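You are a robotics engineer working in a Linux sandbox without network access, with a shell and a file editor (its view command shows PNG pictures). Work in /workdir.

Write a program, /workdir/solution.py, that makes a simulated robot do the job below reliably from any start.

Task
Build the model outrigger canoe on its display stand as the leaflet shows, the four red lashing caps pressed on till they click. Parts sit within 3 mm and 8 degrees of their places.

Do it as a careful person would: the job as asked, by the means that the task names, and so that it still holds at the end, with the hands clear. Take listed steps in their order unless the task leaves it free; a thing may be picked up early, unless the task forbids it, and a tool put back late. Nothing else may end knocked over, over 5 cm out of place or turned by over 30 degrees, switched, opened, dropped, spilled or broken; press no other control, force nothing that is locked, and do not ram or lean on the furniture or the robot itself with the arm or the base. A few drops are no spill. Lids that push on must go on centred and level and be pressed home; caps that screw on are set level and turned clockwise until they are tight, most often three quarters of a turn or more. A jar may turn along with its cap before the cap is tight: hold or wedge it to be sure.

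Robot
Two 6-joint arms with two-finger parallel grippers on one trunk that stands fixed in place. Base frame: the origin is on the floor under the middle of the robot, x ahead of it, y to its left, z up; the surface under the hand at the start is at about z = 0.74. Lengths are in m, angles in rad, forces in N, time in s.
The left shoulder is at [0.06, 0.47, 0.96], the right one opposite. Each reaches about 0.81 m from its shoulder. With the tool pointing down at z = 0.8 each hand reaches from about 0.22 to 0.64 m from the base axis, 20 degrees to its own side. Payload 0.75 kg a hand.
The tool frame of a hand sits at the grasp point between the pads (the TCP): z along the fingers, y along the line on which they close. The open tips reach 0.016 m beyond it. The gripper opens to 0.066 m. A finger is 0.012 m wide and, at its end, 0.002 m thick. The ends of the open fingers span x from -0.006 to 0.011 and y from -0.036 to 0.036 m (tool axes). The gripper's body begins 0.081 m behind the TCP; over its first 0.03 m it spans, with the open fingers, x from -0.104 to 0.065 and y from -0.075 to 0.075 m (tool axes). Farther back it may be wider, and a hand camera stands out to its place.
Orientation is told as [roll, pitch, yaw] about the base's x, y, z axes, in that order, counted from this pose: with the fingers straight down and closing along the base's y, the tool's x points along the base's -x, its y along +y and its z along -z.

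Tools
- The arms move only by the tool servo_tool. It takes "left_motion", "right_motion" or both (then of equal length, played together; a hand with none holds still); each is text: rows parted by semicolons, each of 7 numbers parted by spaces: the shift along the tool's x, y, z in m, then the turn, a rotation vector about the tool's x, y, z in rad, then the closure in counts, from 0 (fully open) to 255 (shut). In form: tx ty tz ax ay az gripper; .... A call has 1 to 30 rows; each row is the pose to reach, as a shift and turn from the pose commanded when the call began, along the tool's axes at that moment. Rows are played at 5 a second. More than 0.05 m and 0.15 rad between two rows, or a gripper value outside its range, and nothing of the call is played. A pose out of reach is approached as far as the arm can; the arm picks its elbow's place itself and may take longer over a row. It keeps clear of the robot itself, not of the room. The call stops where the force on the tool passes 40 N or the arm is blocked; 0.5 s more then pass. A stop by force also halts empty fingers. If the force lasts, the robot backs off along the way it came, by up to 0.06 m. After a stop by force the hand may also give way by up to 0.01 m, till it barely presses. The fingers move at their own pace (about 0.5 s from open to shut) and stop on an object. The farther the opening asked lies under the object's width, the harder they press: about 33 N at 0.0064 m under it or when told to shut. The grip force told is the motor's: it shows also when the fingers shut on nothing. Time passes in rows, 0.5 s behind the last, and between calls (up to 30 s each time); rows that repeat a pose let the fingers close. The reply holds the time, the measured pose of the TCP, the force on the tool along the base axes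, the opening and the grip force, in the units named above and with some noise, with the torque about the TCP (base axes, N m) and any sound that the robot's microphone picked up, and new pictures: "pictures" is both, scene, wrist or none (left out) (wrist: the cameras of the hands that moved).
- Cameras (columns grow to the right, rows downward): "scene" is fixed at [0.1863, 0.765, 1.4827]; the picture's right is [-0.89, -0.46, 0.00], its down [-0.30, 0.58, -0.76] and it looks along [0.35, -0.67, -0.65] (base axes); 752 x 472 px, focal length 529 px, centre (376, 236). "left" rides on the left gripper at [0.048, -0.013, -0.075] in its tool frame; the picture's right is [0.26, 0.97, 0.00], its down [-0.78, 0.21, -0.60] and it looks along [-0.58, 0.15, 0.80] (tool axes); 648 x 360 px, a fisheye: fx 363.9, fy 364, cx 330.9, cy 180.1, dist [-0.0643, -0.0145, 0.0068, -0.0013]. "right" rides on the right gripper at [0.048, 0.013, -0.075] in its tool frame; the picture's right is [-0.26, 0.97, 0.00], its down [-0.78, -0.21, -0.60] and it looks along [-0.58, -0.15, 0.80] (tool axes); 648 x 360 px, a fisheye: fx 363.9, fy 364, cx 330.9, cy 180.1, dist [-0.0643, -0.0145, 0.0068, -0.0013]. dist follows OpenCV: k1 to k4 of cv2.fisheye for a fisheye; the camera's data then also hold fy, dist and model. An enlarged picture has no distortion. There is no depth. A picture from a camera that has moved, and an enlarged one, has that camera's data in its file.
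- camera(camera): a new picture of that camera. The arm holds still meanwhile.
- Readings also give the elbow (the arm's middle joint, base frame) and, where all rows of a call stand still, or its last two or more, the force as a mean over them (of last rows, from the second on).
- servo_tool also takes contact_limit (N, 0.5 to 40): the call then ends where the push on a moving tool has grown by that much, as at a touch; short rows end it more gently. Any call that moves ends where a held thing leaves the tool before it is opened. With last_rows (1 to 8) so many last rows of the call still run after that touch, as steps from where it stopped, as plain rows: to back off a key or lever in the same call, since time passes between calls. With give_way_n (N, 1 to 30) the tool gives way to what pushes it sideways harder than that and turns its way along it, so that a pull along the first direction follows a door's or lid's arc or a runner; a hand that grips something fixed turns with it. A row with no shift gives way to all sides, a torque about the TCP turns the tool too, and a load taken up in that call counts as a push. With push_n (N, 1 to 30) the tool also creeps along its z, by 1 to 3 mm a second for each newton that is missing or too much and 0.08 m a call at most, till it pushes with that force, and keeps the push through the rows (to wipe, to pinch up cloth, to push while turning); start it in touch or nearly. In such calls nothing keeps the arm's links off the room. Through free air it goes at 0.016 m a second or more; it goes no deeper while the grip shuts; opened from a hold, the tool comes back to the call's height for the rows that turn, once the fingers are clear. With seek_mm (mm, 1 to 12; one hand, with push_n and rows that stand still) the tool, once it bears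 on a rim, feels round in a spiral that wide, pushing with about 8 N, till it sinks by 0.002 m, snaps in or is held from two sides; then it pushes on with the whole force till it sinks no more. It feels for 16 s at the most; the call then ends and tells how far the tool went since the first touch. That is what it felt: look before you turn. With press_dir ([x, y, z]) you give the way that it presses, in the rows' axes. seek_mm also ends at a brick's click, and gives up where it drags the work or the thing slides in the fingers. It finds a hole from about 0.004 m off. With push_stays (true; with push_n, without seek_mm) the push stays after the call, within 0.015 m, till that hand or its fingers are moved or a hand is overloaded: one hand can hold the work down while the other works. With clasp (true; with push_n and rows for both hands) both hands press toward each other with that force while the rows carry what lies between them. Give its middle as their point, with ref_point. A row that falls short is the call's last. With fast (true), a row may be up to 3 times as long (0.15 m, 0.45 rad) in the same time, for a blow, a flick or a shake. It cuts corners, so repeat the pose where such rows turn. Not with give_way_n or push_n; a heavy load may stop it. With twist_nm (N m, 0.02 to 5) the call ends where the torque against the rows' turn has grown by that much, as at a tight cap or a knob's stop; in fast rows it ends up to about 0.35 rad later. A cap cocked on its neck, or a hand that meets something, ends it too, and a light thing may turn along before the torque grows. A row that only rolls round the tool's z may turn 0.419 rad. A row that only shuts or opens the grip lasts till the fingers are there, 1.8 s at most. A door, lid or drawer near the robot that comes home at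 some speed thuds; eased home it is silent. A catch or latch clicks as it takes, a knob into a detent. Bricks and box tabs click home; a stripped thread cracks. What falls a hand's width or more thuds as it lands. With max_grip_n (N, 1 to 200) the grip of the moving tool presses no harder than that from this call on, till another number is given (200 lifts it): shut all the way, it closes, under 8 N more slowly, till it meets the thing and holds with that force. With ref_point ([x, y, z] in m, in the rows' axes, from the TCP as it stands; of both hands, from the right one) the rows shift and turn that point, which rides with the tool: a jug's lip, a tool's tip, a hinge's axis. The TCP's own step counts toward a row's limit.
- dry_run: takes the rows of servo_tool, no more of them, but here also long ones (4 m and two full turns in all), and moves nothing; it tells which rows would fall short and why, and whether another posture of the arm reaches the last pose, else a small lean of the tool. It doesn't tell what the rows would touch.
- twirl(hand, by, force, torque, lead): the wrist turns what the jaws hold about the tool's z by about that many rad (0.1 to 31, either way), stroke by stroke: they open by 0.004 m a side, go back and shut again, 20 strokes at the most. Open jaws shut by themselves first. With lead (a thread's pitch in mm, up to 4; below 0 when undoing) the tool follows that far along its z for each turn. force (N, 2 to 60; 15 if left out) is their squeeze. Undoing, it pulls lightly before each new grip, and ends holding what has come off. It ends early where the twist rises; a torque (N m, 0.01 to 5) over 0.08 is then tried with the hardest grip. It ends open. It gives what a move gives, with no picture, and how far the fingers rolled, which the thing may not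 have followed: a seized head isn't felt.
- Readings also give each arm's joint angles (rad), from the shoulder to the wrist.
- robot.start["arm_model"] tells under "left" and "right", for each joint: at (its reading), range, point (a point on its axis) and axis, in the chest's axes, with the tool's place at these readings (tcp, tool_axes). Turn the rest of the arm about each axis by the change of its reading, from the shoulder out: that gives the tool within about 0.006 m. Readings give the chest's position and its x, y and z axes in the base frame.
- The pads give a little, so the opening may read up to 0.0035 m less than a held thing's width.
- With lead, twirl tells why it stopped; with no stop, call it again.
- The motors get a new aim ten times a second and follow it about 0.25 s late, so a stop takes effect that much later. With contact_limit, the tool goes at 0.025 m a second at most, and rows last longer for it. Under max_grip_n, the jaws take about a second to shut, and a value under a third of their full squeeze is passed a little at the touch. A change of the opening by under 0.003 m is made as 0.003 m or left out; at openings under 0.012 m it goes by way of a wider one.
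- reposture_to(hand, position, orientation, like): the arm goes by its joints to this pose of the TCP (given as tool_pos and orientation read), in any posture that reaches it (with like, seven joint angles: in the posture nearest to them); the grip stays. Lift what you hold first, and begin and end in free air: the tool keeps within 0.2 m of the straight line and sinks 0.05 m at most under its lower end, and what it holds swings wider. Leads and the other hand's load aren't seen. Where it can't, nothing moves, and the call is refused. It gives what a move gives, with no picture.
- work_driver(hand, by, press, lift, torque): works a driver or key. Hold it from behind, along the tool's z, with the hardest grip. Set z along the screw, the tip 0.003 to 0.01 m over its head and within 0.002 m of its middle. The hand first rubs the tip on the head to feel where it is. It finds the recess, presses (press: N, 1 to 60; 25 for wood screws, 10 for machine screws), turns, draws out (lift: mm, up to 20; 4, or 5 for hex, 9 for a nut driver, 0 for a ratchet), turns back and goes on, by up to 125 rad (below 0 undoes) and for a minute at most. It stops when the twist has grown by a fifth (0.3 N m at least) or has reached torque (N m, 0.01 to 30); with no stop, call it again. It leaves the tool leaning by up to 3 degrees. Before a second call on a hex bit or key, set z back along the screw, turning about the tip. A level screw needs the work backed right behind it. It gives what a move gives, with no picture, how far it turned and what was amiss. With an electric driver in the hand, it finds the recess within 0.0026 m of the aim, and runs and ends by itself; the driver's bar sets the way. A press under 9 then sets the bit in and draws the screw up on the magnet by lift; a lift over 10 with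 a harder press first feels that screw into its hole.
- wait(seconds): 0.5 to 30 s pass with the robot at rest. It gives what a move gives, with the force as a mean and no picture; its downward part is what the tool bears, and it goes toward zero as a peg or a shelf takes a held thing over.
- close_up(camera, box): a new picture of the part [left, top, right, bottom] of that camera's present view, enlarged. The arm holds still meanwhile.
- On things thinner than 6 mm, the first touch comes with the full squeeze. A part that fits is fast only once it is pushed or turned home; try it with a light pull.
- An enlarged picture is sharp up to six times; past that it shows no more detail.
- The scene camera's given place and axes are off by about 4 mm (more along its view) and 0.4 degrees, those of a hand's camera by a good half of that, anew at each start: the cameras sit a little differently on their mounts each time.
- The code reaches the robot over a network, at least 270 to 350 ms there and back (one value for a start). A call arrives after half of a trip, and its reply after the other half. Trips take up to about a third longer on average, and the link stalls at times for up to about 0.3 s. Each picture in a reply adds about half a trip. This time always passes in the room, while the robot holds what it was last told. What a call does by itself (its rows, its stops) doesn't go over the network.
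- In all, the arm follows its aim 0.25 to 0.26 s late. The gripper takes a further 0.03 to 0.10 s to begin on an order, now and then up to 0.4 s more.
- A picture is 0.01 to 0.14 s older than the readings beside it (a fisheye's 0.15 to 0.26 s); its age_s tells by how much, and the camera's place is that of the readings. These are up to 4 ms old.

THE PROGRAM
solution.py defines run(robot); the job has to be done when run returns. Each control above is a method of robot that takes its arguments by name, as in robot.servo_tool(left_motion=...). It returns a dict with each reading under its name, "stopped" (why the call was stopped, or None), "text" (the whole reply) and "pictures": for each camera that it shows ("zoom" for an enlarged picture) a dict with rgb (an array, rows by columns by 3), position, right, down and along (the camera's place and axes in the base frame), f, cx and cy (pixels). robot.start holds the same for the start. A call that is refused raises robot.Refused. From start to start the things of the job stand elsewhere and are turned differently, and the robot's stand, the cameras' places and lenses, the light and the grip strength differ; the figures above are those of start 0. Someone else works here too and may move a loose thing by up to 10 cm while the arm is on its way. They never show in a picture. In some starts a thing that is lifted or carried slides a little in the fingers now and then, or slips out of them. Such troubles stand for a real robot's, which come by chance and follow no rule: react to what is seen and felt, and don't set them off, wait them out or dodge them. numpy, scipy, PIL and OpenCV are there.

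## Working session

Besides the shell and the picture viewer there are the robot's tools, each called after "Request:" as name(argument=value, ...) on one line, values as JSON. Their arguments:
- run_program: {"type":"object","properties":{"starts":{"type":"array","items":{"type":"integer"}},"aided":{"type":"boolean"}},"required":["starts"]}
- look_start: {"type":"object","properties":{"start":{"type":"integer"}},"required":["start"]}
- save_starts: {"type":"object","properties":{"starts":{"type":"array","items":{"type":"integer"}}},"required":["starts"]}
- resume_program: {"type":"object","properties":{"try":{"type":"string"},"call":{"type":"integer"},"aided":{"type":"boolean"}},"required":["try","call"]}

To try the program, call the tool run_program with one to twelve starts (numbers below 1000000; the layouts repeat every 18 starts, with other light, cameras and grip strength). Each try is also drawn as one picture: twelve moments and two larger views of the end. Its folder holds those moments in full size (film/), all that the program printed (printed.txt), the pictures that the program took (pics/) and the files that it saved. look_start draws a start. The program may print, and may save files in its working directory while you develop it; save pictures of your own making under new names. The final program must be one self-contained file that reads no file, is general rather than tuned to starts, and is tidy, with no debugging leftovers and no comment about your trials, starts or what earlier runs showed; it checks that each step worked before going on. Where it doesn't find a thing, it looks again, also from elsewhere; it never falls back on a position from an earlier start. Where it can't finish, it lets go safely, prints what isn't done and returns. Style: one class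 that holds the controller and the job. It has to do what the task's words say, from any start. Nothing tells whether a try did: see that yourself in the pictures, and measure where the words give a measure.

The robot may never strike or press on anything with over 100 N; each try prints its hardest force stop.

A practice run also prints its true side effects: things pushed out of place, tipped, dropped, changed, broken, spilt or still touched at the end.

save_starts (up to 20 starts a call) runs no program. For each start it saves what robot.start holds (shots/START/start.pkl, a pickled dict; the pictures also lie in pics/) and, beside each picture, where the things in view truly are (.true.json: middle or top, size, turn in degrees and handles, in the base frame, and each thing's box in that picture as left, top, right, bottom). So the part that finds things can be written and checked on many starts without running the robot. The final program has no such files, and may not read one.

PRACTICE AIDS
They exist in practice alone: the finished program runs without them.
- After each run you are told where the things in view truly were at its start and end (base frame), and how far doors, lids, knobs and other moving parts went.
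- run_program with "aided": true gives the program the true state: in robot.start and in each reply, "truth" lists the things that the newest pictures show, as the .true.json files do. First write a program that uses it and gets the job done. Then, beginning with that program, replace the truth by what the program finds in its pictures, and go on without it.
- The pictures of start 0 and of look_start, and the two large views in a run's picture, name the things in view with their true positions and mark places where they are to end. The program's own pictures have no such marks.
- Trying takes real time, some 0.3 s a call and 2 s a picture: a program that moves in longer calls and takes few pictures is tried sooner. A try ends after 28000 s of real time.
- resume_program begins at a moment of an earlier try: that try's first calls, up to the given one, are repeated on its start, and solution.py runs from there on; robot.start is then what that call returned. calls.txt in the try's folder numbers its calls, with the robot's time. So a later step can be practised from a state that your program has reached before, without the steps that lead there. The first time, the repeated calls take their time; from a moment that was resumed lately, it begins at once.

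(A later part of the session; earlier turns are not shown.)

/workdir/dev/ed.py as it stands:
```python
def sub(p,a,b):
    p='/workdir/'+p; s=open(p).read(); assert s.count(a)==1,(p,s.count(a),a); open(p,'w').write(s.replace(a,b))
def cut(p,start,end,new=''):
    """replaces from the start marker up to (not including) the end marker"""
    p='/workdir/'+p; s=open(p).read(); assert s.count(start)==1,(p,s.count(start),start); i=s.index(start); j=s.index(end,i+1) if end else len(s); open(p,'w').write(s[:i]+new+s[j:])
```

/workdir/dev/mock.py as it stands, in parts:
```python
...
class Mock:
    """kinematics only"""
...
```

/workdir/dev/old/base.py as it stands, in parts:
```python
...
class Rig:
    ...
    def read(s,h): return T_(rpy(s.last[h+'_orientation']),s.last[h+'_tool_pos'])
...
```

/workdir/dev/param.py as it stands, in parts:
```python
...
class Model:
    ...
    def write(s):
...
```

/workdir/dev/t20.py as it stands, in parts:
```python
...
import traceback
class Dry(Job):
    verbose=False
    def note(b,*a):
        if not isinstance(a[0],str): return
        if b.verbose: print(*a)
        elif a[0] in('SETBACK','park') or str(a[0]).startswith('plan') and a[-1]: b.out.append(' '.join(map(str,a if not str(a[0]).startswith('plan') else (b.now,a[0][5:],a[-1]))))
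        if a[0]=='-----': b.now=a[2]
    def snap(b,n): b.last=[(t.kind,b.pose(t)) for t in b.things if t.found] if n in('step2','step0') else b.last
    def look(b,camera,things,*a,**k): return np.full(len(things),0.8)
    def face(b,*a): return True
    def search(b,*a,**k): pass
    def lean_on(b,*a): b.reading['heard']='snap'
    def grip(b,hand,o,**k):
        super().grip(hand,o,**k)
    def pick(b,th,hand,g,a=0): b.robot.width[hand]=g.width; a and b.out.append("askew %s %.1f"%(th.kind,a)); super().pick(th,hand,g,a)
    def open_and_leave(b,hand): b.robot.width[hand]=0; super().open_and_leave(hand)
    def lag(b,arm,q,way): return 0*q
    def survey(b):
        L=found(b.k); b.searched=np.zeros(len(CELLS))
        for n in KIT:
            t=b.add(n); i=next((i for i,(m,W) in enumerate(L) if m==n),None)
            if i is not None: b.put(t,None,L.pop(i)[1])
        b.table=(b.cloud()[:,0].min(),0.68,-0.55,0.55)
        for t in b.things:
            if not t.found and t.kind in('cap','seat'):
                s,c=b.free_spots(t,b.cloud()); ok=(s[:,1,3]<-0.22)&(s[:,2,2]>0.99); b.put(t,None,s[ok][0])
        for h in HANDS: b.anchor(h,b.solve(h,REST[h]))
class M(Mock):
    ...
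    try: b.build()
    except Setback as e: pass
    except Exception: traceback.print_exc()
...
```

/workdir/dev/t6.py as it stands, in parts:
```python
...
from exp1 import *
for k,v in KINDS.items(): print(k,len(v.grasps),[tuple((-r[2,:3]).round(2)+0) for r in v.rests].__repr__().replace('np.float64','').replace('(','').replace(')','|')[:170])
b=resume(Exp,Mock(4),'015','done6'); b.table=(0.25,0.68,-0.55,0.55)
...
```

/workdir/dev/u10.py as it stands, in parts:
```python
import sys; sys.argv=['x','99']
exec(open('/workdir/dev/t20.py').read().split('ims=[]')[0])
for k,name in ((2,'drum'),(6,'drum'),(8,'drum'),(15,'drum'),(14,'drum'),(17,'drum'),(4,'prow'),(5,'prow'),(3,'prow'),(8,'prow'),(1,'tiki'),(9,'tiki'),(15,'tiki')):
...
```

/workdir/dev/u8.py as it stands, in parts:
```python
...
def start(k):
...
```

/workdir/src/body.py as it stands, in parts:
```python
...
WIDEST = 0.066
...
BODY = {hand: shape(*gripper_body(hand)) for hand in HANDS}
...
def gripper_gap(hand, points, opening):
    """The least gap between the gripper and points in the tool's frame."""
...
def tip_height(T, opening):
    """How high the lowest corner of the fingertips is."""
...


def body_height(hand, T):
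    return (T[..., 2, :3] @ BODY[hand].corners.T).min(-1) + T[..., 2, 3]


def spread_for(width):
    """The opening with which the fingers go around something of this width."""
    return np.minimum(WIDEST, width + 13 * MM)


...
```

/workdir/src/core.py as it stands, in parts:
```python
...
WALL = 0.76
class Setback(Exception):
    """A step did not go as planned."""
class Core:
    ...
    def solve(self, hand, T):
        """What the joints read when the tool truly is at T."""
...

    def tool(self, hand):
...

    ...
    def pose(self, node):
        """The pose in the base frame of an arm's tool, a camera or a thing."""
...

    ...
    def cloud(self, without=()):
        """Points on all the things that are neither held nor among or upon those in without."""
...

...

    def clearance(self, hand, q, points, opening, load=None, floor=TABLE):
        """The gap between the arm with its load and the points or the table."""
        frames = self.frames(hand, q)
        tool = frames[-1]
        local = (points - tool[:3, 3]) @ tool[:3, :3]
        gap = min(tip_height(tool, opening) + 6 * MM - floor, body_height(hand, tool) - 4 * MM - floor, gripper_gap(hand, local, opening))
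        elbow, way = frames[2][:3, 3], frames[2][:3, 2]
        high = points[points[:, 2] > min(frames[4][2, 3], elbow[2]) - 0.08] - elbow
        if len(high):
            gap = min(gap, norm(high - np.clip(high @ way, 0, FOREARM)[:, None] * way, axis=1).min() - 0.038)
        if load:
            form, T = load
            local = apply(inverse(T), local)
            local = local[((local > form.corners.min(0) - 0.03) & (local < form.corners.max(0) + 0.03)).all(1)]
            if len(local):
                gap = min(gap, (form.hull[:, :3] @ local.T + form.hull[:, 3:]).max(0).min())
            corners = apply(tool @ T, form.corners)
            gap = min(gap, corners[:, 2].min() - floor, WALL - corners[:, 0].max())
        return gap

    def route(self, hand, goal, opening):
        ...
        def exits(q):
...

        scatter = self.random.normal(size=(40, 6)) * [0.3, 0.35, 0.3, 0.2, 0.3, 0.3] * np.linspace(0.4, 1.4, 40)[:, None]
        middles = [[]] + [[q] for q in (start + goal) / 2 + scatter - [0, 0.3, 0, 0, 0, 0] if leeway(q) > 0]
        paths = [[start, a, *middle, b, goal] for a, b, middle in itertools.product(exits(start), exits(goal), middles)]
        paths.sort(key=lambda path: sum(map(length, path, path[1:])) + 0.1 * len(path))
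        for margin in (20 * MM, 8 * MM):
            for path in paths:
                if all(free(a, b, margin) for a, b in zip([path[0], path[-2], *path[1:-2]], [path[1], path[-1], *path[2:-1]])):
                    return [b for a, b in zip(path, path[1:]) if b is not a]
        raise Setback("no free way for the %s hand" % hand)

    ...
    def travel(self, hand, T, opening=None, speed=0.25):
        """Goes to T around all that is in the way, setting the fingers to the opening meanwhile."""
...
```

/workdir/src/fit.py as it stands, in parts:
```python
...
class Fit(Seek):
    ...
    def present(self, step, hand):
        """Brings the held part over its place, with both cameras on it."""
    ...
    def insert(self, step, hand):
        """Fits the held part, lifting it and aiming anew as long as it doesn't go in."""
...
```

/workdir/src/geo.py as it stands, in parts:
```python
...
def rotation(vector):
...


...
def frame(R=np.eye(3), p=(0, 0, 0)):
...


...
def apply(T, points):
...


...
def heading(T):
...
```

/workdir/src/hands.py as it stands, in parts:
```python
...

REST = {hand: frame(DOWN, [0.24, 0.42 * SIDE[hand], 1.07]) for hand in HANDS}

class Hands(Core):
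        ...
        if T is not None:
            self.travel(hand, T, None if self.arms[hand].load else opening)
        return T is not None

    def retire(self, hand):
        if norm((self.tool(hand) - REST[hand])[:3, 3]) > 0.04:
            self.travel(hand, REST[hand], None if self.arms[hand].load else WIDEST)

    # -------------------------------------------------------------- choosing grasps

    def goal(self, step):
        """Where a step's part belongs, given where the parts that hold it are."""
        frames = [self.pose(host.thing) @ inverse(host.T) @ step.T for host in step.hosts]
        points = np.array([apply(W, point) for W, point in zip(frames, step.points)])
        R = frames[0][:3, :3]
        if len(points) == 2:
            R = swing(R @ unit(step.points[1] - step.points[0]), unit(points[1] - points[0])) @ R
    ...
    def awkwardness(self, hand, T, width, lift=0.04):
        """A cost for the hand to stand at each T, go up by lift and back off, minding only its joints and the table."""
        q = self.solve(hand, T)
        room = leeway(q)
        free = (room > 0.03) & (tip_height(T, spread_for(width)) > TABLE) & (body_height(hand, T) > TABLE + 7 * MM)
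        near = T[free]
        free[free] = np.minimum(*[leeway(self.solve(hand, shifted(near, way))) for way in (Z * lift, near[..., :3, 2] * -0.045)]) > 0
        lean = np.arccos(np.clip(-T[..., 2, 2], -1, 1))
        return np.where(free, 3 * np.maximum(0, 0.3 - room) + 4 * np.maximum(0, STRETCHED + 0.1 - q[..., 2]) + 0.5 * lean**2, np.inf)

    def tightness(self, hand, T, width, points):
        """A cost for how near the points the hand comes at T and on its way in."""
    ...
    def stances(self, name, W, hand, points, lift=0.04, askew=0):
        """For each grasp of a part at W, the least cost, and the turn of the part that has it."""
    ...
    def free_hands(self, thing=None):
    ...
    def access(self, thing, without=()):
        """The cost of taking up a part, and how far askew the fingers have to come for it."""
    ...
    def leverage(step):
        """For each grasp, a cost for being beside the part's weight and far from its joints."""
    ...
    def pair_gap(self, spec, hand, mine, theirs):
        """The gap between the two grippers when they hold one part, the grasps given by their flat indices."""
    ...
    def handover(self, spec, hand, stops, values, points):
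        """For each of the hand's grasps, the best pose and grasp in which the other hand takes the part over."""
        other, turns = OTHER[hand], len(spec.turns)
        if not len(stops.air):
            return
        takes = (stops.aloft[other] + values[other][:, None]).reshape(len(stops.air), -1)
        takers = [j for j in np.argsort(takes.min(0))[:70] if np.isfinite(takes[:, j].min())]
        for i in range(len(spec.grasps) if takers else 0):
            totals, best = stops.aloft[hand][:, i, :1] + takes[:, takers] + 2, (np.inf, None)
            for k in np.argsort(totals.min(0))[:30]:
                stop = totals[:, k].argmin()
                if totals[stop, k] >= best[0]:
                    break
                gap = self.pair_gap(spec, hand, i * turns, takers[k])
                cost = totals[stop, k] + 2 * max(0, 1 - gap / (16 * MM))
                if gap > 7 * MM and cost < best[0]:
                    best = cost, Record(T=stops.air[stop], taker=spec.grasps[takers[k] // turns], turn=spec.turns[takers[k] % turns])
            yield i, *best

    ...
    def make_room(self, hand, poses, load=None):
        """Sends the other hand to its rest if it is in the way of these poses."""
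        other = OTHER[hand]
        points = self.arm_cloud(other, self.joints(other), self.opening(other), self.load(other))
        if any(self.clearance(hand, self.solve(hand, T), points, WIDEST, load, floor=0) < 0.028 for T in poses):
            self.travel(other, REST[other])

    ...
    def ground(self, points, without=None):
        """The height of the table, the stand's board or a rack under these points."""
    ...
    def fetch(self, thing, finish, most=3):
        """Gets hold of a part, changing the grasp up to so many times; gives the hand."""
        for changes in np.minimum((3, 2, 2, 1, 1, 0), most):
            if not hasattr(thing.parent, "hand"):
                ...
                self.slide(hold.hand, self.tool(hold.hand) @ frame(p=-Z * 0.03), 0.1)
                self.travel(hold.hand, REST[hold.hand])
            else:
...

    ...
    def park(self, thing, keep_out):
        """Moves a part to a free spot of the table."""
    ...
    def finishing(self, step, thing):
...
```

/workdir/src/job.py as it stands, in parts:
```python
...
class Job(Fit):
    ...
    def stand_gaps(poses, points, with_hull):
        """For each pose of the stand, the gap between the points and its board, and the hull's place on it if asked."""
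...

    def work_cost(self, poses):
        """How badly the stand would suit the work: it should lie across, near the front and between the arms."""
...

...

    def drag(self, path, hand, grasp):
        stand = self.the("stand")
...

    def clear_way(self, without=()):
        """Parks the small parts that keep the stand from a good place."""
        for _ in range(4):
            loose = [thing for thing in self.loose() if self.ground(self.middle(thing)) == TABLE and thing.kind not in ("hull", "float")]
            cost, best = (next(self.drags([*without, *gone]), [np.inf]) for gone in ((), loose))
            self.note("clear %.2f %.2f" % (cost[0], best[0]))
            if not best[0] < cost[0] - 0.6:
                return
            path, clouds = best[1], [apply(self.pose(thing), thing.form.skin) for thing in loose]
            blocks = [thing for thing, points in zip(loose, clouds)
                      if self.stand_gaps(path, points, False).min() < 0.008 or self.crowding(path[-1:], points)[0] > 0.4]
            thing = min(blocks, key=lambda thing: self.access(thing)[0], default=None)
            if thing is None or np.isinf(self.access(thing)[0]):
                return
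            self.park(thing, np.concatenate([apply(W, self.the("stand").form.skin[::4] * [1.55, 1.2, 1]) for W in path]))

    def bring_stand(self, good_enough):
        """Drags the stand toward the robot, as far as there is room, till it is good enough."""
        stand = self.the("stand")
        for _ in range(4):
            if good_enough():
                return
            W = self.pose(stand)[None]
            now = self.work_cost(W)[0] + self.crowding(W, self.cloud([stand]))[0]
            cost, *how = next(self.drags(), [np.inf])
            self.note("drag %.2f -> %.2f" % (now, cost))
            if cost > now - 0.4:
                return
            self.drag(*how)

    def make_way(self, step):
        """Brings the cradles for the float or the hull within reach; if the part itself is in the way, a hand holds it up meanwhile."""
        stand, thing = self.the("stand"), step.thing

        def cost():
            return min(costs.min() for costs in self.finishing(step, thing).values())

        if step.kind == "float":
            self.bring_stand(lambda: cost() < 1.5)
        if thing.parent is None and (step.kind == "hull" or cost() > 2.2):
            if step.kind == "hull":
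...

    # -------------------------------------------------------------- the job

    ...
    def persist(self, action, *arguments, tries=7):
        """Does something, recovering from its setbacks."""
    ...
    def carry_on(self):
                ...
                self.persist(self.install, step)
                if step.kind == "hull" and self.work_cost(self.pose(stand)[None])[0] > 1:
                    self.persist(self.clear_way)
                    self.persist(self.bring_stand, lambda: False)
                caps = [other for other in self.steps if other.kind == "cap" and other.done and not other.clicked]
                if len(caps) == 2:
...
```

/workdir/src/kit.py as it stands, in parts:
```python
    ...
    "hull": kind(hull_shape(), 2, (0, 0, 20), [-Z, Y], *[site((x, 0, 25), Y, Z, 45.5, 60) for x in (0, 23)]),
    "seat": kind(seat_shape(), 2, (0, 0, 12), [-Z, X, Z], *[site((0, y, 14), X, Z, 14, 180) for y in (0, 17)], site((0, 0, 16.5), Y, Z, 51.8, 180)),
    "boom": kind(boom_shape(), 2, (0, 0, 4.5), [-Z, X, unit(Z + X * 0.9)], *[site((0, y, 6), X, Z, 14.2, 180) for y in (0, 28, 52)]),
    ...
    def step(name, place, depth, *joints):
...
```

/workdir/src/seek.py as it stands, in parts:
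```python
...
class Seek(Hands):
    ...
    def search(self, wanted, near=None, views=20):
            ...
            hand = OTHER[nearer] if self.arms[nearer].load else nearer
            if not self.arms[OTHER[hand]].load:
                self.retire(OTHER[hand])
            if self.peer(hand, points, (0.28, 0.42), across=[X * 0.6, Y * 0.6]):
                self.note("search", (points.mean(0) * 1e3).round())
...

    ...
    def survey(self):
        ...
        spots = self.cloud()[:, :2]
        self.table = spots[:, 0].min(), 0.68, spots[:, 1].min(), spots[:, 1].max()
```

View /workdir/v/a.png

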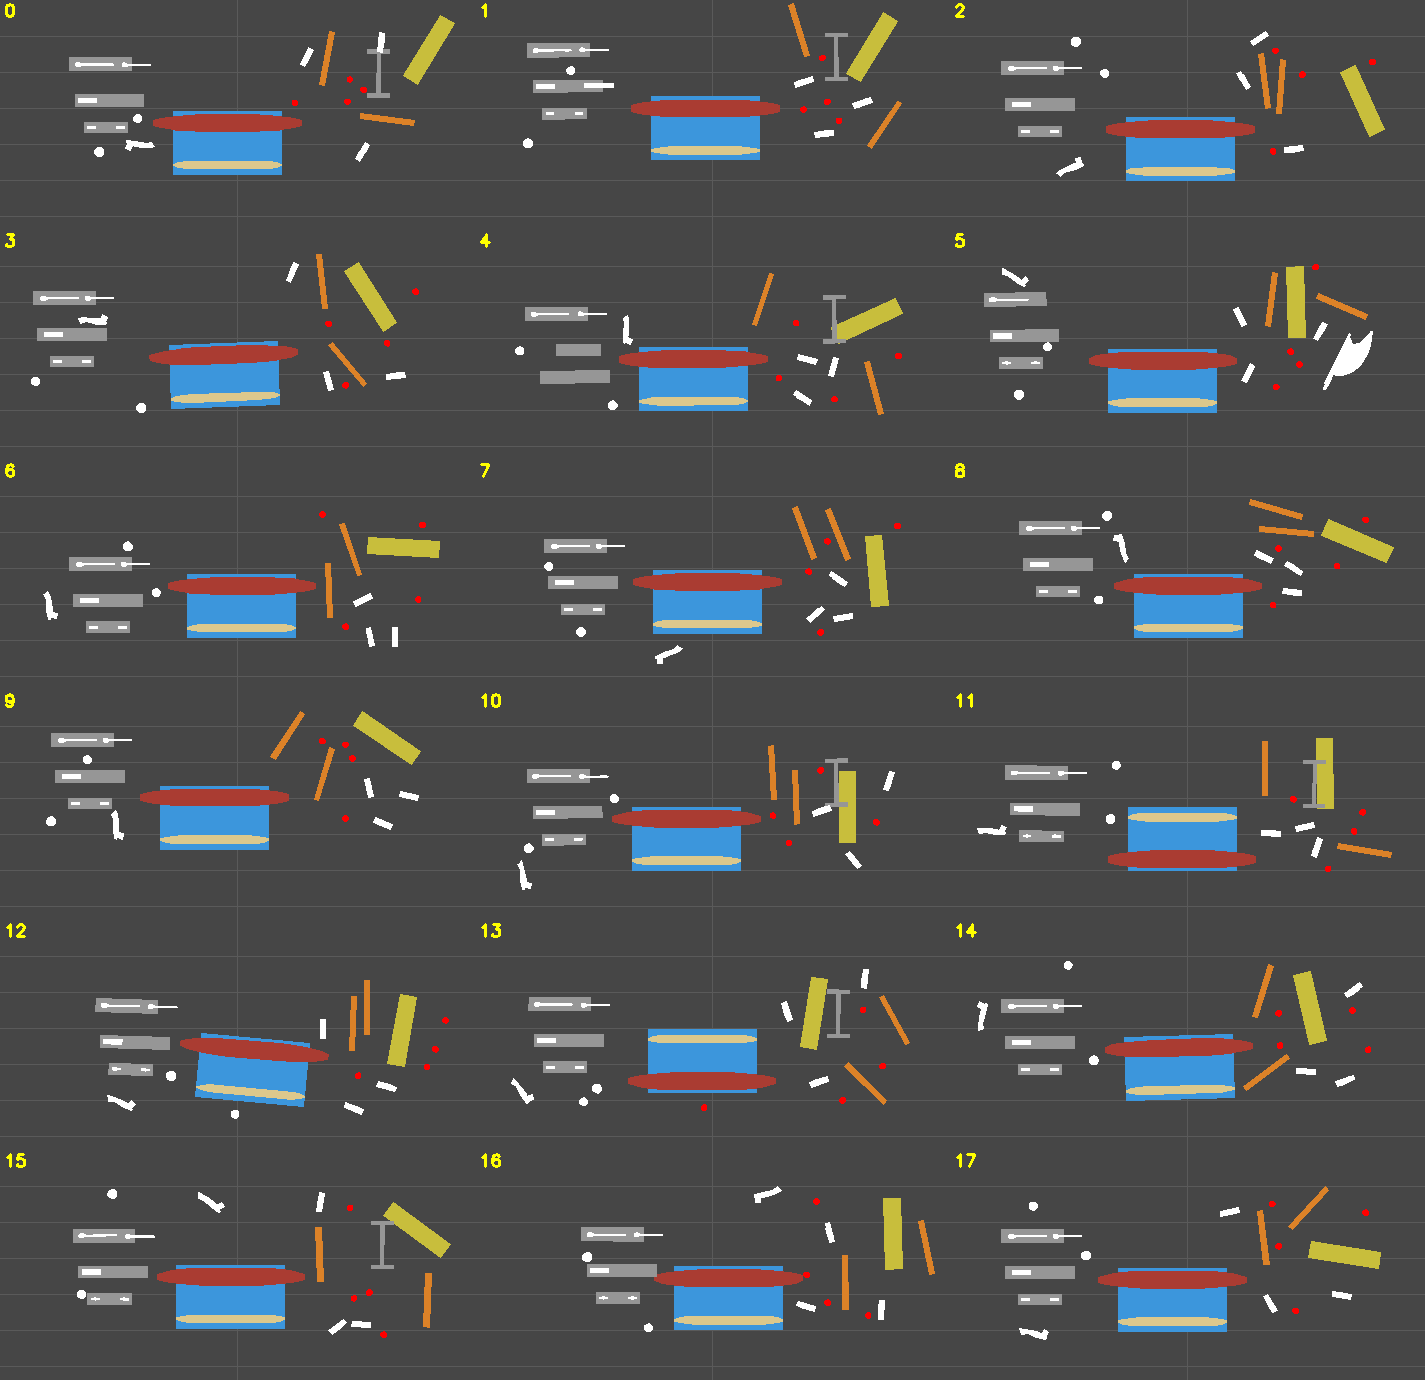

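```bash
cd /workdir/dev; python - <<'E'
from ed import *
sub('src/kit.py','for y in (0, 17)]','for y in (0, 20.5)]')
E
export OMP_NUM_THREADS=1 OPENBLAS_NUM_THREADS=1; (timeout 570 python t20.py 9,1,3  > /tmp/a.txt 2>&1 &  timeout 570 python t20.py 5 v | grep -v "insp\|down\|sighted\|trimmed\|grip" > /tmp/b.txt 2>&1; wait); head -32 /tmp/a.txt; head -40 /tmp/b.txt
```

```text
9 37s sim 105 [599.  94.] -90 undone 19 park seat|SETBACK no way to take the hull to its place
1 48s sim 1119 [443.  20.] -90 undone 0 float 6.44 R|park seat|seat 6.95 R|boom 3.08 H|stern 3.45 H|paddle 4.48 H|large_sail 5.75 H|large_sail 3.35 H|small_sail 4.61 H
3 43s sim 1049 [397.  36.] -88 undone 0 park boom|seat 6.67 R|askew seat 0.3|boom 2.51 H|park small_sail|prow 3.38 H|prow 6.03 H|prow 3.09 H|stern 3.34 H|small_sail 5.95 H|small_sail 3.45 H
----- 1 float
drag 12.49 -> 9.62
plan 0.89 left [24.  0.  9.] [-0.407  0.    -0.914] None
----- 2 hull
clear 8.34 0.30
park cap
plan 3.25 left [ 0.  0. 10.] [ 0.588  0.    -0.809] relay
plan 0.04 right [ 0.  0. 10.] [ 0.208  0.    -0.978] None
clear 2.00 0.71
park small_sail
plan 3.38 left [  0.   0. 137.] [-0.407  0.    -0.914] handover
plan 0.01 right [ 0.  0. 37.] [ 0.     0.995 -0.105] None
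clear 2.33 0.61
park boom
plan 1.43 right [ 0. 52.  6.] [ 0.    -0.743 -0.669] None
clear 0.39 0.42
plan 3.17 left [ 0.  0. 25.] [ 0.  0. -1.] None
drag 8.71 -> inf
plan 4.91 left [ 0.  0. 25.] [ 0.  0. -1.] relay
plan 1.99 left [23.  0. 25.] [-0.588  0.    -0.809] None
clear 1.44 0.86
drag 8.71 -> 1.27
drag 1.16 -> 0.98
----- 3 seat
plan 0.35 right [ 0.   0.  16.5] [ 0.407  0.    -0.914] None
----- 4 seat
plan 1.71 right [ 0.   0.  16.5] [-0.588  0.    -0.809] None
----- 5 seat
plan 5.76 right [ 0.  20.5 14. ] [ 0.    -0.208 -0.978] relay
plan 3.56 right [ 0.   0.  16.5] [ 0.743  0.    -0.669] None
----- 6 boom
plan 0.05 right [0. 0. 6.] [ 0.  0. -1.] None
----- 7 boom
plan 2.53 right [ 0. 52.  6.] [ 0.    -0.743 -0.669] handover
plan 0.07 left [0. 0. 6.] [ 0.    -0.208 -0.978] None
----- 8 cap
plan 0.46 right [ 0.  0. 10.] [ 0.208  0.    -0.978] None
----- 9 cap
plan 3.59 right [ 0.  0. 10.] [ 0.743  0.    -0.669] None
  press left 5 [0. 0. 0.] [0.0, 0.4, 0.4]
```

```bash
cd /workdir/dev; python - <<'E'
from ed import *
cut('src/job.py','    def work_cost','    def drag(self','''    def work_cost(self, poses, points):
        """How badly the stand would suit the work: it should lie across, near the front, between the arms and with room around it."""
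        x, y = poses[:, :2, 3].T
        return (np.maximum(x - self.front, 4 * (self.front - x)) / 0.06 + ((y - 0.02) / 0.11) ** 2 + np.arcsin(np.abs(poses[:, 0, 0]).clip(0, 1)) / 0.3
                + np.clip(1 - self.stand_gaps(poses, points, True) / 0.035, 0, 1.3))

    def best_drag(self, hands, without=()):
        """The best way for one of the hands to drag the stand, were these things gone."""
        stand = self.the("stand")
        W, grasps, solid = self.pose(stand), KINDS["stand"].grasps, self.cloud([stand, *without])
        riders = np.concatenate([solid, *[apply(self.pose(thing), thing.form.skin) for thing in self.things if thing.parent is stand]])
        across = (np.pi - heading(W)) % np.pi - np.pi / 2
        moves = itertools.product(np.linspace(0, self.front - W[0, 3], 13), (0, 0.02, -0.02, 0.05, -0.05, 0.08, -0.08, 0.12, -0.12, -0.16),
                                  across * np.array([1, 0.7, 0.35, 0]))
        paths = np.array([[frame(rotation(Z * turn * share) @ W[:3, :3], W[:3, 3] + np.array([x, y, 0]) * share) for share in np.linspace(0, 1, 9)]
                          for x, y, turn in moves])
        points = solid[norm(solid[:, :2] - W[:2, 3] + [0.1, 0], axis=1) < 0.45]
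        gaps = np.array([self.stand_gaps(paths[:, i], points, self.the("hull").parent is stand) for i in range(9)]).T
        costs = self.work_cost(paths[:, -1], points) + np.maximum(0, 0.5 - gaps[:, 2:].min(1) / 0.04)
        starts = {hand: self.stances("stand", W, hand, riders, 0.01)[0] for hand in hands}
        for i in np.argsort(costs):
            if (gaps[i] >= np.minimum(gaps[i, 0] - MM + 0.002 * np.arange(9), 0.007)).all():
                tools = paths[i, 2::3, None] @ np.array([grasp.T for grasp in grasps])
                options = [(cost, hand, j) for hand in hands for j, cost in enumerate(starts[hand] + self.awkwardness(hand, tools, WIDEST, 0.01).max(0))]
                for cost, hand, j in sorted(options)[:3]:
                    if np.isfinite(cost + sum(self.tightness(hand, T, grasps[j].width, solid) for T in tools[:, j])):
                        return Record(cost=costs[i], path=paths[i], hand=hand, grasp=grasps[j], effort=cost)
        return Record(cost=np.inf, path=W[None], effort=0)

''')
cut('src/job.py','    def clear_way','    # -------------------------------------------------------------- the job','''    def clear_way(self, without=()):
        """Parks the small parts that keep the stand from a good place."""
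        for _ in range(4):
            loose = [thing for thing in self.loose() if thing.kind not in ("hull", "float") and self.pose(thing)[2, 3] < TABLE + 0.015
                     and self.ground(self.pose(thing)[:3, 3]) == TABLE]
            best, hands = self.best_drag(HANDS, [*without, *loose]), self.free_hands()
            self.note("clear %.2f %.2f" % (self.best_drag(hands, without).cost, best.cost))
            if not best.cost + 0.7 < self.best_drag(hands, without).cost:
                return
            clouds = [apply(self.pose(thing), thing.form.skin) for thing in loose]
            gaps = [min(self.stand_gaps(best.path, points, False).min(), self.stand_gaps(best.path[-1:], points, True)[0] - 0.012) for points in clouds]
            blocks = [thing for i in np.argsort(gaps) for thing in [loose[i]] if gaps[i] < 0.008 and np.isfinite(self.access(thing)[0])]
            if not blocks:
                return
            self.park(blocks[0], np.concatenate([apply(W, self.the("stand").form.skin[::4] * [1.55, 1.2, 1]) for W in best.path]))

    def bring_stand(self, good_enough=lambda: False):
        """Drags the stand toward the robot, as far as there is room or till it is good enough."""
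        stand = self.the("stand")
        for _ in range(4):
            if good_enough():
                return
            now, best = self.work_cost(self.pose(stand)[None], self.cloud([stand]))[0], self.best_drag(self.free_hands())
            self.note("drag %.2f -> %.2f" % (now, best.cost))
            if best.cost > now - 0.45:
                return
            self.drag(best.path, best.hand, best.grasp)

    def hold_up(self, step):
        """Takes the float or the hull out of the stand's way, with the hand that is not needed for dragging."""
        stand, thing, finish = self.the("stand"), step.thing, {}
        for hand in HANDS:
            best = self.best_drag([OTHER[hand]], [thing])
            here, stand.T = stand.T, best.path[-1]
            finish[hand] = np.minimum(self.finishing(step, thing)[hand], 3 + self.leverage(step)) + 2 * min(best.cost, 20) + 0.3 * best.effort
            stand.T = here
        self.retire(self.fetch(thing, finish, 0))

    def make_way(self, step):
        """Brings the cradles for the float or the hull within easy reach."""
        def cost():
            return min(costs.min() for costs in self.finishing(step, step.thing).values())

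        if step.kind == "float":
            self.bring_stand(lambda: cost() < 1.5)
            if cost() > 2.2 and step.thing.parent is None:
                self.hold_up(step)
                self.bring_stand(lambda: cost() < 1)
        else:
            if step.thing.parent is None:
                self.clear_way([step.thing])
                self.hold_up(step)
            self.bring_stand()

''')
sub('src/job.py','''                if step.kind == "hull" and self.work_cost(self.pose(stand)[None])[0] > 1:
                    self.persist(self.clear_way)
                    self.persist(self.bring_stand, lambda: False)
''','''                if step.kind == "hull" and self.work_cost(self.pose(stand)[None], self.cloud([stand]))[0] > 1.5:
                    self.persist(self.clear_way)
                    self.persist(self.bring_stand)
''')
sub('src/seek.py','''spots[:, 1].min(), spots[:, 1].max()
''','''spots[:, 1].min(), spots[:, 1].max()
        self.front = max(self.table[0] + 0.06, 0.385)
''')
sub('dev/t20.py',"0.68,-0.55,0.55)\n","0.68,-0.55,0.55); b.front=max(b.table[0]+0.06,0.385)\n")
sub('dev/t20.py',"        for t in b.things:\n            if not t.found and t.kind in('cap','seat'):","        for t in b.things:\n            if not t.found and t.kind in('cap','seat'):")
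sub('dev/t20.py',"    def face(b,*a): return True\n","    def face(b,*a): return True\n    def present(b,step,hand):\n        if step.kind==STOP: raise KeyboardInterrupt\n        super().present(step,hand)\n")
sub('dev/t20.py',"class Dry(Job):","STOP=os.environ.get('STOP')\nclass Dry(Job):")
sub('dev/t20.py',"    except Setback as e: pass","    except (Setback,KeyboardInterrupt) as e: pass")
E
export OMP_NUM_THREADS=1 OPENBLAS_NUM_THREADS=1 STOP=boom; (timeout 570 python t20.py 0,1,2,3,4,5,6,7,8 > /tmp/a.txt 2>&1 &  timeout 570 python t20.py 9,10,11,12,13,14,15,16,17 > /tmp/b.txt 2>&1; wait); cat /tmp/a.txt /tmp/b.txt
```

```text
0 12s sim 225 [397.  21.] -90 undone 15 seat 2.96 R
1 25s sim 323 [444.  24.] -90 undone 15 float 6.87 R|park seat|seat 6.53 R
2 10s sim 244 [385.  30.] -90 undone 15 seat 2.74 R
3 12s sim 250 [385.  29.] -90 undone 15 park boom|seat 5.28 R|askew seat 0.3
4 13s sim 281 [385.   7.] -89 undone 15 park cap|park boom
5 34s sim 404 [390.  71.] -90 undone 15 park cap|hull 3.49 R|park boom|askew boom 0.7|seat 6.33 R|seat 5.01 R
6 24s sim 252 [385.  22.] -90 undone 15 park tiki|SETBACK no free way for the left hand|hull 6.62 R
7 9s sim 226 [423.  15.] -90 undone 15 
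8 8s sim 213 [393.   0.] -90 undone 15 
9 40s sim 338 [445.  71.] -90 undone 15 park seat|hull 3.55 H|SETBACK no way to take the seat to its place|seat 11.08 R|seat 5.38 R
10 10s sim 234 [385.  66.] -90 undone 15 
11 16s sim 265 [385.  20.] 90 undone 15 boom 2.56 H
12 8s sim 216 [385. -28.] -90 undone 15 
13 28s sim 341 [407.  22.] 90 undone 15 park boom|park cap|park tiki|boom 2.50 H
14 8s sim 209 [385.  20.] -90 undone 15 
15 10s sim 232 [385.   7.] -90 undone 15 seat 3.16 R
16 13s sim 206 [385. -26.] -90 undone 15 
17 8s sim 209 [385.  34.] -90 undone 15 
```

```bash
cd /workdir/dev; export OMP_NUM_THREADS=1 OPENBLAS_NUM_THREADS=1; python - <<'E'
from mock import *
from scipy.optimize import least_squares
e=np.array([182,218,188,182,168,172,206,176,160,192,186,184,222,176,164,186,194,188])*1e-3
C=np.array([Mock(k).start['pictures']['scene']['position'] for k in range(18)])
f=lambda p:C[:,0]+(p[0]-C[:,0])*(C[:,2]-0.74)/(C[:,2]-p[1])-e
r=least_squares(f,[0.18,0.8],loss='soft_l1',f_scale=0.005); print(r.x,(f(r.x)*1e3).round(),C[:,0].round(2))
E
```

```text
[0.18  0.819] [ -3.  -6.  -3.   3.   6.   1.  -1.   2.   1.   2. -12.  -9.  -1.   6.  -2.   9.   5.  -1.] [ 0.19 -0.36  0.12  0.1   0.23  0.27 -0.17  0.2   0.39  0.04  0.24  0.25 -0.26  0.15  0.34 -0.09  0.03  0.08]
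```

View /workdir/shots/8/pics/000_scene.png

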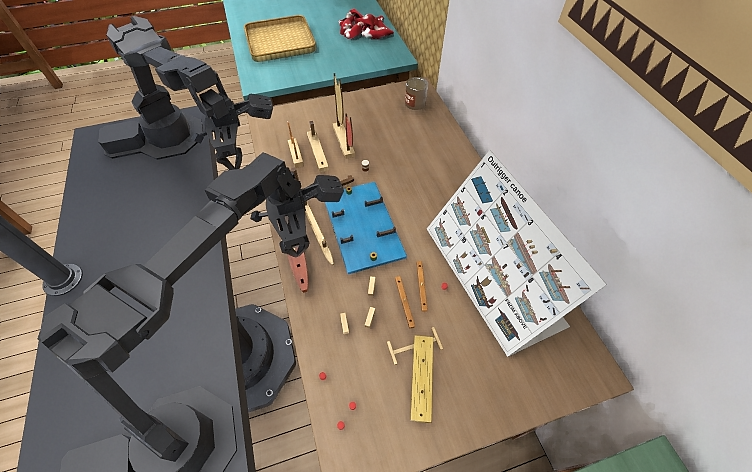

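```bash
cd /workdir/dev; python - <<'E'
from ed import *
cut('src/body.py','def body_height','def spread_for','''def headroom(T, corners):
    """How far points that ride on T (one pose or many) are from the table, and from the bench and the feet of the arms."""
    x, z = (T[..., i, :3] @ corners.T + T[..., i, 3:] for i in (0, 2))
    return np.minimum(z - TABLE, np.minimum(np.maximum(x - 0.18, z - 0.835), np.maximum(x - 0.13, z - 1.02))).min(-1)


''')
sub('src/core.py','''    def clearance(self, hand, q, points, opening, load=None, floor=TABLE):
        """The gap between the arm with its load and the points or the table."""''','''    def clearance(self, hand, q, points, opening, load=None, furniture=True):
        """The gap between the arm with its load and the points or the furniture."""''')
sub('src/core.py','''        gap = min(tip_height(tool, opening) + 6 * MM - floor, body_height(hand, tool) - 4 * MM - floor, gripper_gap(hand, local, opening))
''','''        gap = gripper_gap(hand, local, opening)
        if furniture:
            gap = min(gap, tip_height(tool, opening) + 6 * MM - TABLE, headroom(tool, BODY[hand].corners) - 4 * MM)
''')
sub('src/core.py','''            corners = apply(tool @ T, form.corners)
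            gap = min(gap, corners[:, 2].min() - floor, WALL - corners[:, 0].max())
''','''            if furniture:
                gap = min(gap, headroom(tool @ T, form.corners), WALL - apply(tool @ T, form.corners)[:, 0].max())
''')
s=open('../src/hands.py').read().replace('floor=0','furniture=False').replace('(body_height(hand, T) > TABLE + 7 * MM)','(headroom(T, BODY[hand].corners) > 7 * MM)'); open('../src/hands.py','w').write(s)
cut('src/hands.py','    def retire','    # -------------------------------------------------------------- choosing','''    def retire(self, hand):
        """Takes the hand out of the way, turned so that what it holds has room."""
        load, points = self.load(hand), self.cloud()
        poses = [frame(rotation(Z * yaw) @ DOWN, REST * [1, SIDE[hand], 1]) for yaw in (0, np.pi / 2, -np.pi / 2)]
        T = max(poses, key=lambda T: min(0.025, self.clearance(hand, self.solve(hand, T), points, WIDEST, load))) if load else poses[0]
        if norm((self.tool(hand) - T)[:3, 3]) > 0.04:
            self.travel(hand, T, None if load else WIDEST)

''')
sub('src/hands.py','REST = {hand: frame(DOWN, [0.24, 0.42 * SIDE[hand], 1.07]) for hand in HANDS}','REST = np.array([0.24, 0.42, 1.07])')
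sub('src/hands.py','self.travel(other, REST[other])','self.retire(other)')
sub('src/hands.py','self.travel(hold.hand, REST[hold.hand])','self.retire(hold.hand)')
sub('src/seek.py','''            if not self.arms[OTHER[hand]].load:
                self.retire(OTHER[hand])
''','''            self.retire(OTHER[hand])
''')
sub('dev/t20.py','b.solve(h,REST[h])','b.solve(h,frame(DOWN,REST*[1,SIDE[h],1]))')
E
grep -n "floor\|body_height\|REST" ../src/*.py; export OMP_NUM_THREADS=1 OPENBLAS_NUM_THREADS=1 STOP=boom; (timeout 570 python t20.py 9 v | grep -v "insp\|down\|sighted\|trimmed\|grip" > /tmp/a.txt 2>&1 &  timeout 570 python t20.py 6,1,5 > /tmp/b.txt 2>&1; wait); cat /tmp/a.txt /tmp/b.txt
```

```text
../src/hands.py:3:REST = np.array([0.24, 0.42, 1.07])
../src/hands.py:57:        poses = [frame(rotation(Z * yaw) @ DOWN, REST * [1, SIDE[hand], 1]) for yaw in (0, np.pi / 2, -np.pi / 2)]
../src/sight.py:137:    while np.prod(2 * np.floor(3 * reach / step + 0.3) + 1) > budget:
../src/sight.py:139:    grid = np.meshgrid(*[np.arange(-n, n + 1) * step / r for r, n in zip(reach, np.floor(3 * reach / step + 0.3))])
----- 1 float
drag 4.88 -> 4.15
plan 2.63 left [24.  0.  9.] [-0.208  0.    -0.978] None
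----- 2 hull
clear 1.50 0.01
park seat
plan 0.19 right [ 0.  20.5 14. ] [ 0.    -0.407 -0.914] None
clear 0.38 0.01
plan 4.29 right [ 0.  0. 25.] [ 0.588  0.    -0.809] None
drag 4.16 -> 0.38
drag 0.38 -> 0.38
plan 3.57 right [ 0.  0. 25.] [ 0.588  0.    -0.809] handover
plan 0.74 left [23.  0. 25.] [-0.407  0.    -0.914] None
----- 3 seat
plan 2.29 right [ 0.   0.  16.5] [ 0.588  0.    -0.809] None
----- 4 seat
plan 4.59 right [ 0.   0.  16.5] [ 0.743  0.    -0.669] None
----- 5 seat
plan 10.96 right [ 0.  20.5 14. ] [ 0.    -0.208 -0.978] relay
plan 6.09 left [ 0.  20.5 14. ] [ 0.    -0.588 -0.809] relay
plan 1.13 left [ 0.   0.  16.5] [-0.407  0.    -0.914] None
----- 6 boom
plan 0.26 right [0. 0. 6.] [ 0.    -0.407 -0.914] None
9 19s sim 344 [445.  71.] -90 undone 15 
6 22s sim 253 [385.  22.] -90 undone 15 park tiki|SETBACK no free way for the left hand|hull 6.62 R
1 22s sim 302 [444.  24.] -90 undone 15 float 6.87 R|park seat|seat 7.44 R
5 20s sim 382 [390.  71.] -90 undone 15 park cap|hull 3.49 R|park boom|askew boom 0.7|seat 6.40 R
```

```bash
cd /workdir/dev; python - <<'E'
from ed import *
sub('src/job.py','((y - 0.02) / 0.11) ** 2','(y / 0.09) ** 2')
sub('src/job.py','''                if step.kind == "hull" and self.work_cost(self.pose(stand)[None], self.cloud([stand]))[0] > 1.5:
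''','''                if step.kind == "hull" and self.work_cost(self.pose(stand)[None], self.cloud([stand]))[0] > 0.5:
''')
sub('src/core.py','''        raise Setback("no free way for the %s hand" % hand)''','''        self.note("ROUTE", start, goal, [gap for _, gap in ends], len(exits(start)), len(exits(goal)))
        raise Setback("no free way for the %s hand" % hand)''')
E
export OMP_NUM_THREADS=1 OPENBLAS_NUM_THREADS=1 STOP=boom; (timeout 570 python t20.py 6 v | grep -v "insp\|down\|sighted\|trimmed\|grip" > /tmp/a.txt 2>&1 &  timeout 570 python t20.py 9,1,5 > /tmp/b.txt 2>&1; wait); cat /tmp/a.txt /tmp/b.txt
```

```text
----- 1 float
plan 0.38 left [0. 0. 9.] [ 0.407  0.    -0.914] None
----- 2 hull
clear 0.92 0.00
park seat
plan 0.00 right [ 0.  0. 14.] [ 0.  0. -1.] None
clear 0.40 0.00
plan 1.19 right [ 0.  0. 25.] [ 0.208  0.    -0.978] None
drag 1.83 -> 0.40
drag 0.40 -> 0.40
plan 0.36 right [ 0.  0. 25.] [ 0.208  0.    -0.978] None
----- 3 seat
plan 0.16 right [ 0.   0.  16.5] [ 0.208  0.    -0.978] None
----- 4 seat
plan 0.29 right [ 0.   0.  16.5] [ 0.208  0.    -0.978] None
----- 5 seat
plan 0.60 right [ 0.   0.  16.5] [ 0.588  0.    -0.809] None
----- 6 boom
plan 0.88 right [ 0. 28.  6.] [ 0.    -0.208 -0.978] None
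6 10s sim 242 [385. -18.] -90 undone 15 
9 31s sim 255 [445.  41.] -90 undone 16 park seat|seat 4.80 R|SETBACK no way to take the seat to its place
1 16s sim 289 [444.  14.] -90 undone 15 park seat|seat 6.69 R
5 19s sim 396 [390.  31.] -90 undone 15 park cap|hull 3.49 R|park boom|askew boom 0.7|park seat|seat 4.12 R
```

```bash
cd /workdir/dev; cat > /tmp/e.py <<'E'
import sys; sys.path.insert(0,'/workdir/dev'); sys.argv=['','']
src=open('/workdir/dev/t20.py').read().split('ims=[]')[0]; exec(src)
m=M(9); m.width=dict.fromkeys(HANDS,0); b=Dry(m); b.k=9; b.out=[]; b.survey(); spec=KINDS['seat']
G=spec.grasps; lean=lambda g:round(np.degrees(np.arctan2(g.T[1,2]+g.T[0,2],-g.T[2,2])))
print(len(G))
for i,g in enumerate(G):
    if g.point[1]>0.01 and abs(lean(g))<=60:
        r=[(round(b.pair_gap(spec,'right',i*2,j*2+t)*1e3,1),lean(h),round(h.width*1e3),t,j) for j,h in enumerate(G) for t in (0,1) if h.point[1]==0 and abs(lean(h))<=48]
        print(i,lean(g),np.round(g.T[0,1]),[x for x in sorted(r)[::-1][:5]])
E
export OMP_NUM_THREADS=1 OPENBLAS_NUM_THREADS=1; python /tmp/e.py | sed 's/np.float64//g'
```

```text
186
82 -60 1.0 [((12.9), 48, 14, 0, 39), ((12.9), -48, 14, 1, 22), ((11.5), 36, 14, 0, 37), ((11.5), -36, 14, 1, 24), ((7.2), 48, 14, 0, 38)]
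83 -60 -1.0 [((9.8), 36, 14, 0, 37), ((9.8), -36, 14, 1, 24), ((9.5), 48, 14, 0, 39), ((9.5), -48, 14, 1, 22), ((9.4), 24, 14, 0, 35)]
84 -48 1.0 [((13.4), 48, 14, 0, 39), ((13.4), -48, 14, 1, 22), ((8.3), 48, 14, 0, 38), ((8.3), -48, 14, 1, 23), ((7.2), 36, 14, 0, 36)]
85 -48 -1.0 [((8.8), 36, 14, 0, 37), ((8.8), -36, 14, 1, 24), ((8.5), 24, 14, 0, 35), ((8.5), -24, 14, 1, 26), ((8.3), 48, 14, 0, 39)]
86 -36 1.0 [((8.8), 48, 14, 0, 38), ((8.8), -48, 14, 1, 23), ((7.9), 36, 14, 0, 36), ((7.9), -36, 14, 1, 25), ((6.2), 24, 14, 0, 34)]
87 -36 -1.0 [((7.9), 36, 14, 0, 37), ((7.9), 36, 14, 0, 36), ((7.9), -36, 14, 1, 25), ((7.9), -36, 14, 1, 24), ((7.8), 24, 14, 0, 35)]
88 -24 1.0 [((8.5), 48, 14, 0, 38), ((8.5), -48, 14, 1, 23), ((2.5), 36, 14, 0, 36), ((2.5), -36, 14, 1, 25), ((-13.0), 48, 14, 0, 39)]
89 -24 -1.0 [((7.2), 36, 14, 0, 37), ((7.2), -36, 14, 1, 24), ((6.3), 48, 14, 0, 39), ((6.3), -48, 14, 1, 22), ((6.1), 48, 14, 0, 38)]
90 -12 1.0 [((-0.7), 48, 14, 0, 38), ((-0.7), -48, 14, 1, 23), ((-13.0), 48, 14, 0, 39), ((-13.0), -48, 14, 1, 22), (-1000.0, 48, 52, 1, 147)]
91 -12 -1.0 [((5.7), 48, 14, 0, 39), ((5.7), -48, 14, 1, 22), ((-2.6), 48, 14, 0, 38), ((-2.6), -48, 14, 1, 23), (-1000.0, 48, 52, 1, 147)]
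92 0 1.0 [(-1000.0, 48, 52, 1, 147), (-1000.0, 48, 52, 1, 146), (-1000.0, 48, 52, 0, 147), (-1000.0, 48, 52, 0, 146), (-1000.0, 48, 14, 1, 39)]
93 0 -1.0 [(-1000.0, 48, 52, 1, 147), (-1000.0, 48, 52, 1, 146), (-1000.0, 48, 52, 0, 147), (-1000.0, 48, 52, 0, 146), (-1000.0, 48, 14, 1, 39)]
94 12 1.0 [((-9.1), 48, 14, 1, 38), ((-9.1), -48, 14, 0, 23), ((-12.6), 48, 14, 1, 39), ((-12.6), -48, 14, 0, 22), (-1000.0, 48, 52, 1, 147)]
95 12 -1.0 [((-7.5), 48, 14, 1, 38), ((-7.5), -48, 14, 0, 23), ((-21.0), 48, 14, 1, 39), ((-21.0), -48, 14, 0, 22), (-1000.0, 48, 52, 1, 147)]
96 24 1.0 [((-5.8), 48, 14, 1, 39), ((-5.8), -48, 14, 0, 22), ((-7.3), 48, 14, 1, 38), ((-7.3), -48, 14, 0, 23), ((-9.4), 36, 14, 1, 36)]
97 24 -1.0 [((-6.3), 48, 14, 1, 38), ((-6.3), -48, 14, 0, 23), ((-9.1), 36, 14, 1, 36), ((-9.1), -36, 14, 0, 25), ((-13.0), 48, 14, 1, 39)]
98 36 1.0 [((-4.8), 48, 14, 1, 39), ((-4.8), -48, 14, 0, 22), ((-4.9), 48, 14, 1, 38), ((-4.9), -48, 14, 0, 23), ((-6.7), 36, 14, 1, 37)]
99 36 -1.0 [((-5.0), 48, 14, 1, 38), ((-5.0), -48, 14, 0, 23), ((-6.7), 36, 14, 1, 36), ((-6.7), -36, 14, 0, 25), ((-11.3), 24, 14, 1, 34)]
100 48 1.0 [((-4.8), 48, 14, 1, 39), ((-4.8), 48, 14, 1, 38), ((-4.8), -48, 14, 0, 23), ((-4.8), -48, 14, 0, 22), ((-4.9), 36, 14, 1, 36)]
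101 48 -1.0 [((-4.8), 48, 14, 1, 38), ((-4.8), 36, 14, 1, 36), ((-4.8), -36, 14, 0, 25), ((-4.8), -48, 14, 0, 23), ((-5.8), 24, 14, 1, 34)]
102 60 1.0 [((-4.5), 36, 14, 1, 36), ((-4.5), 24, 14, 1, 34), ((-4.5), -24, 14, 0, 27), ((-4.5), -36, 14, 0, 25), ((-4.6), 48, 14, 1, 38)]
103 60 -1.0 [((-4.6), 48, 14, 1, 38), ((-4.6), 24, 14, 1, 34), ((-4.6), -24, 14, 0, 27), ((-4.6), -48, 14, 0, 23), ((-4.7), 48, 14, 1, 39)]
```

```bash
cd /workdir/dev; python - <<'E'
from ed import *
sub('src/hands.py','for k in np.argsort(totals.min(0))[:30]:','for k in np.argsort(totals.min(0)):')
sub('dev/t20.py',"b.k=k;","b.k=k%18; b.random=np.random.default_rng(k//18);")
sub('dev/t20.py',"a[0] in('SETBACK','park')","a[0] in('SETBACK','park','ROUTE')")
E
export OMP_NUM_THREADS=1 OPENBLAS_NUM_THREADS=1 STOP=boom; (timeout 570 python t20.py 9,27,45,24,42 > /tmp/a.txt 2>&1 &  timeout 570 python t20.py 19,37,23,41 > /tmp/b.txt 2>&1; wait); cat /tmp/a.txt /tmp/b.txt
```

```text
9 25s sim 391 [445.  41.] -90 undone 15 park seat|seat 4.80 R|seat 7.21 R|seat 5.40 H|seat 2.62 R
27 22s sim 376 [445.  41.] -90 undone 15 park seat|seat 7.22 H|seat 6.13 H|seat 3.77 H
45 20s sim 360 [445.  41.] -90 undone 15 park seat|seat 7.37 R|seat 5.18 H|seat 2.75 R
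24 11s sim 247 [385. -18.] -90 undone 15 park seat
42 10s sim 234 [385. -18.] -90 undone 15 park seat
19 15s sim 310 [444.  14.] -90 undone 15 park seat
37 21s sim 386 [444.  54.] -90 undone 15 park seat|seat 5.29 H|seat 6.20 H|seat 3.64 H
23 20s sim 397 [390.  31.] -90 undone 15 park cap|hull 3.43 R|park boom|askew boom 0.7|park seat|seat 4.56 R
41 22s sim 402 [390.  31.] -90 undone 15 park cap|hull 3.48 R|park boom|askew boom 0.7|park seat|seat 4.95 R
```

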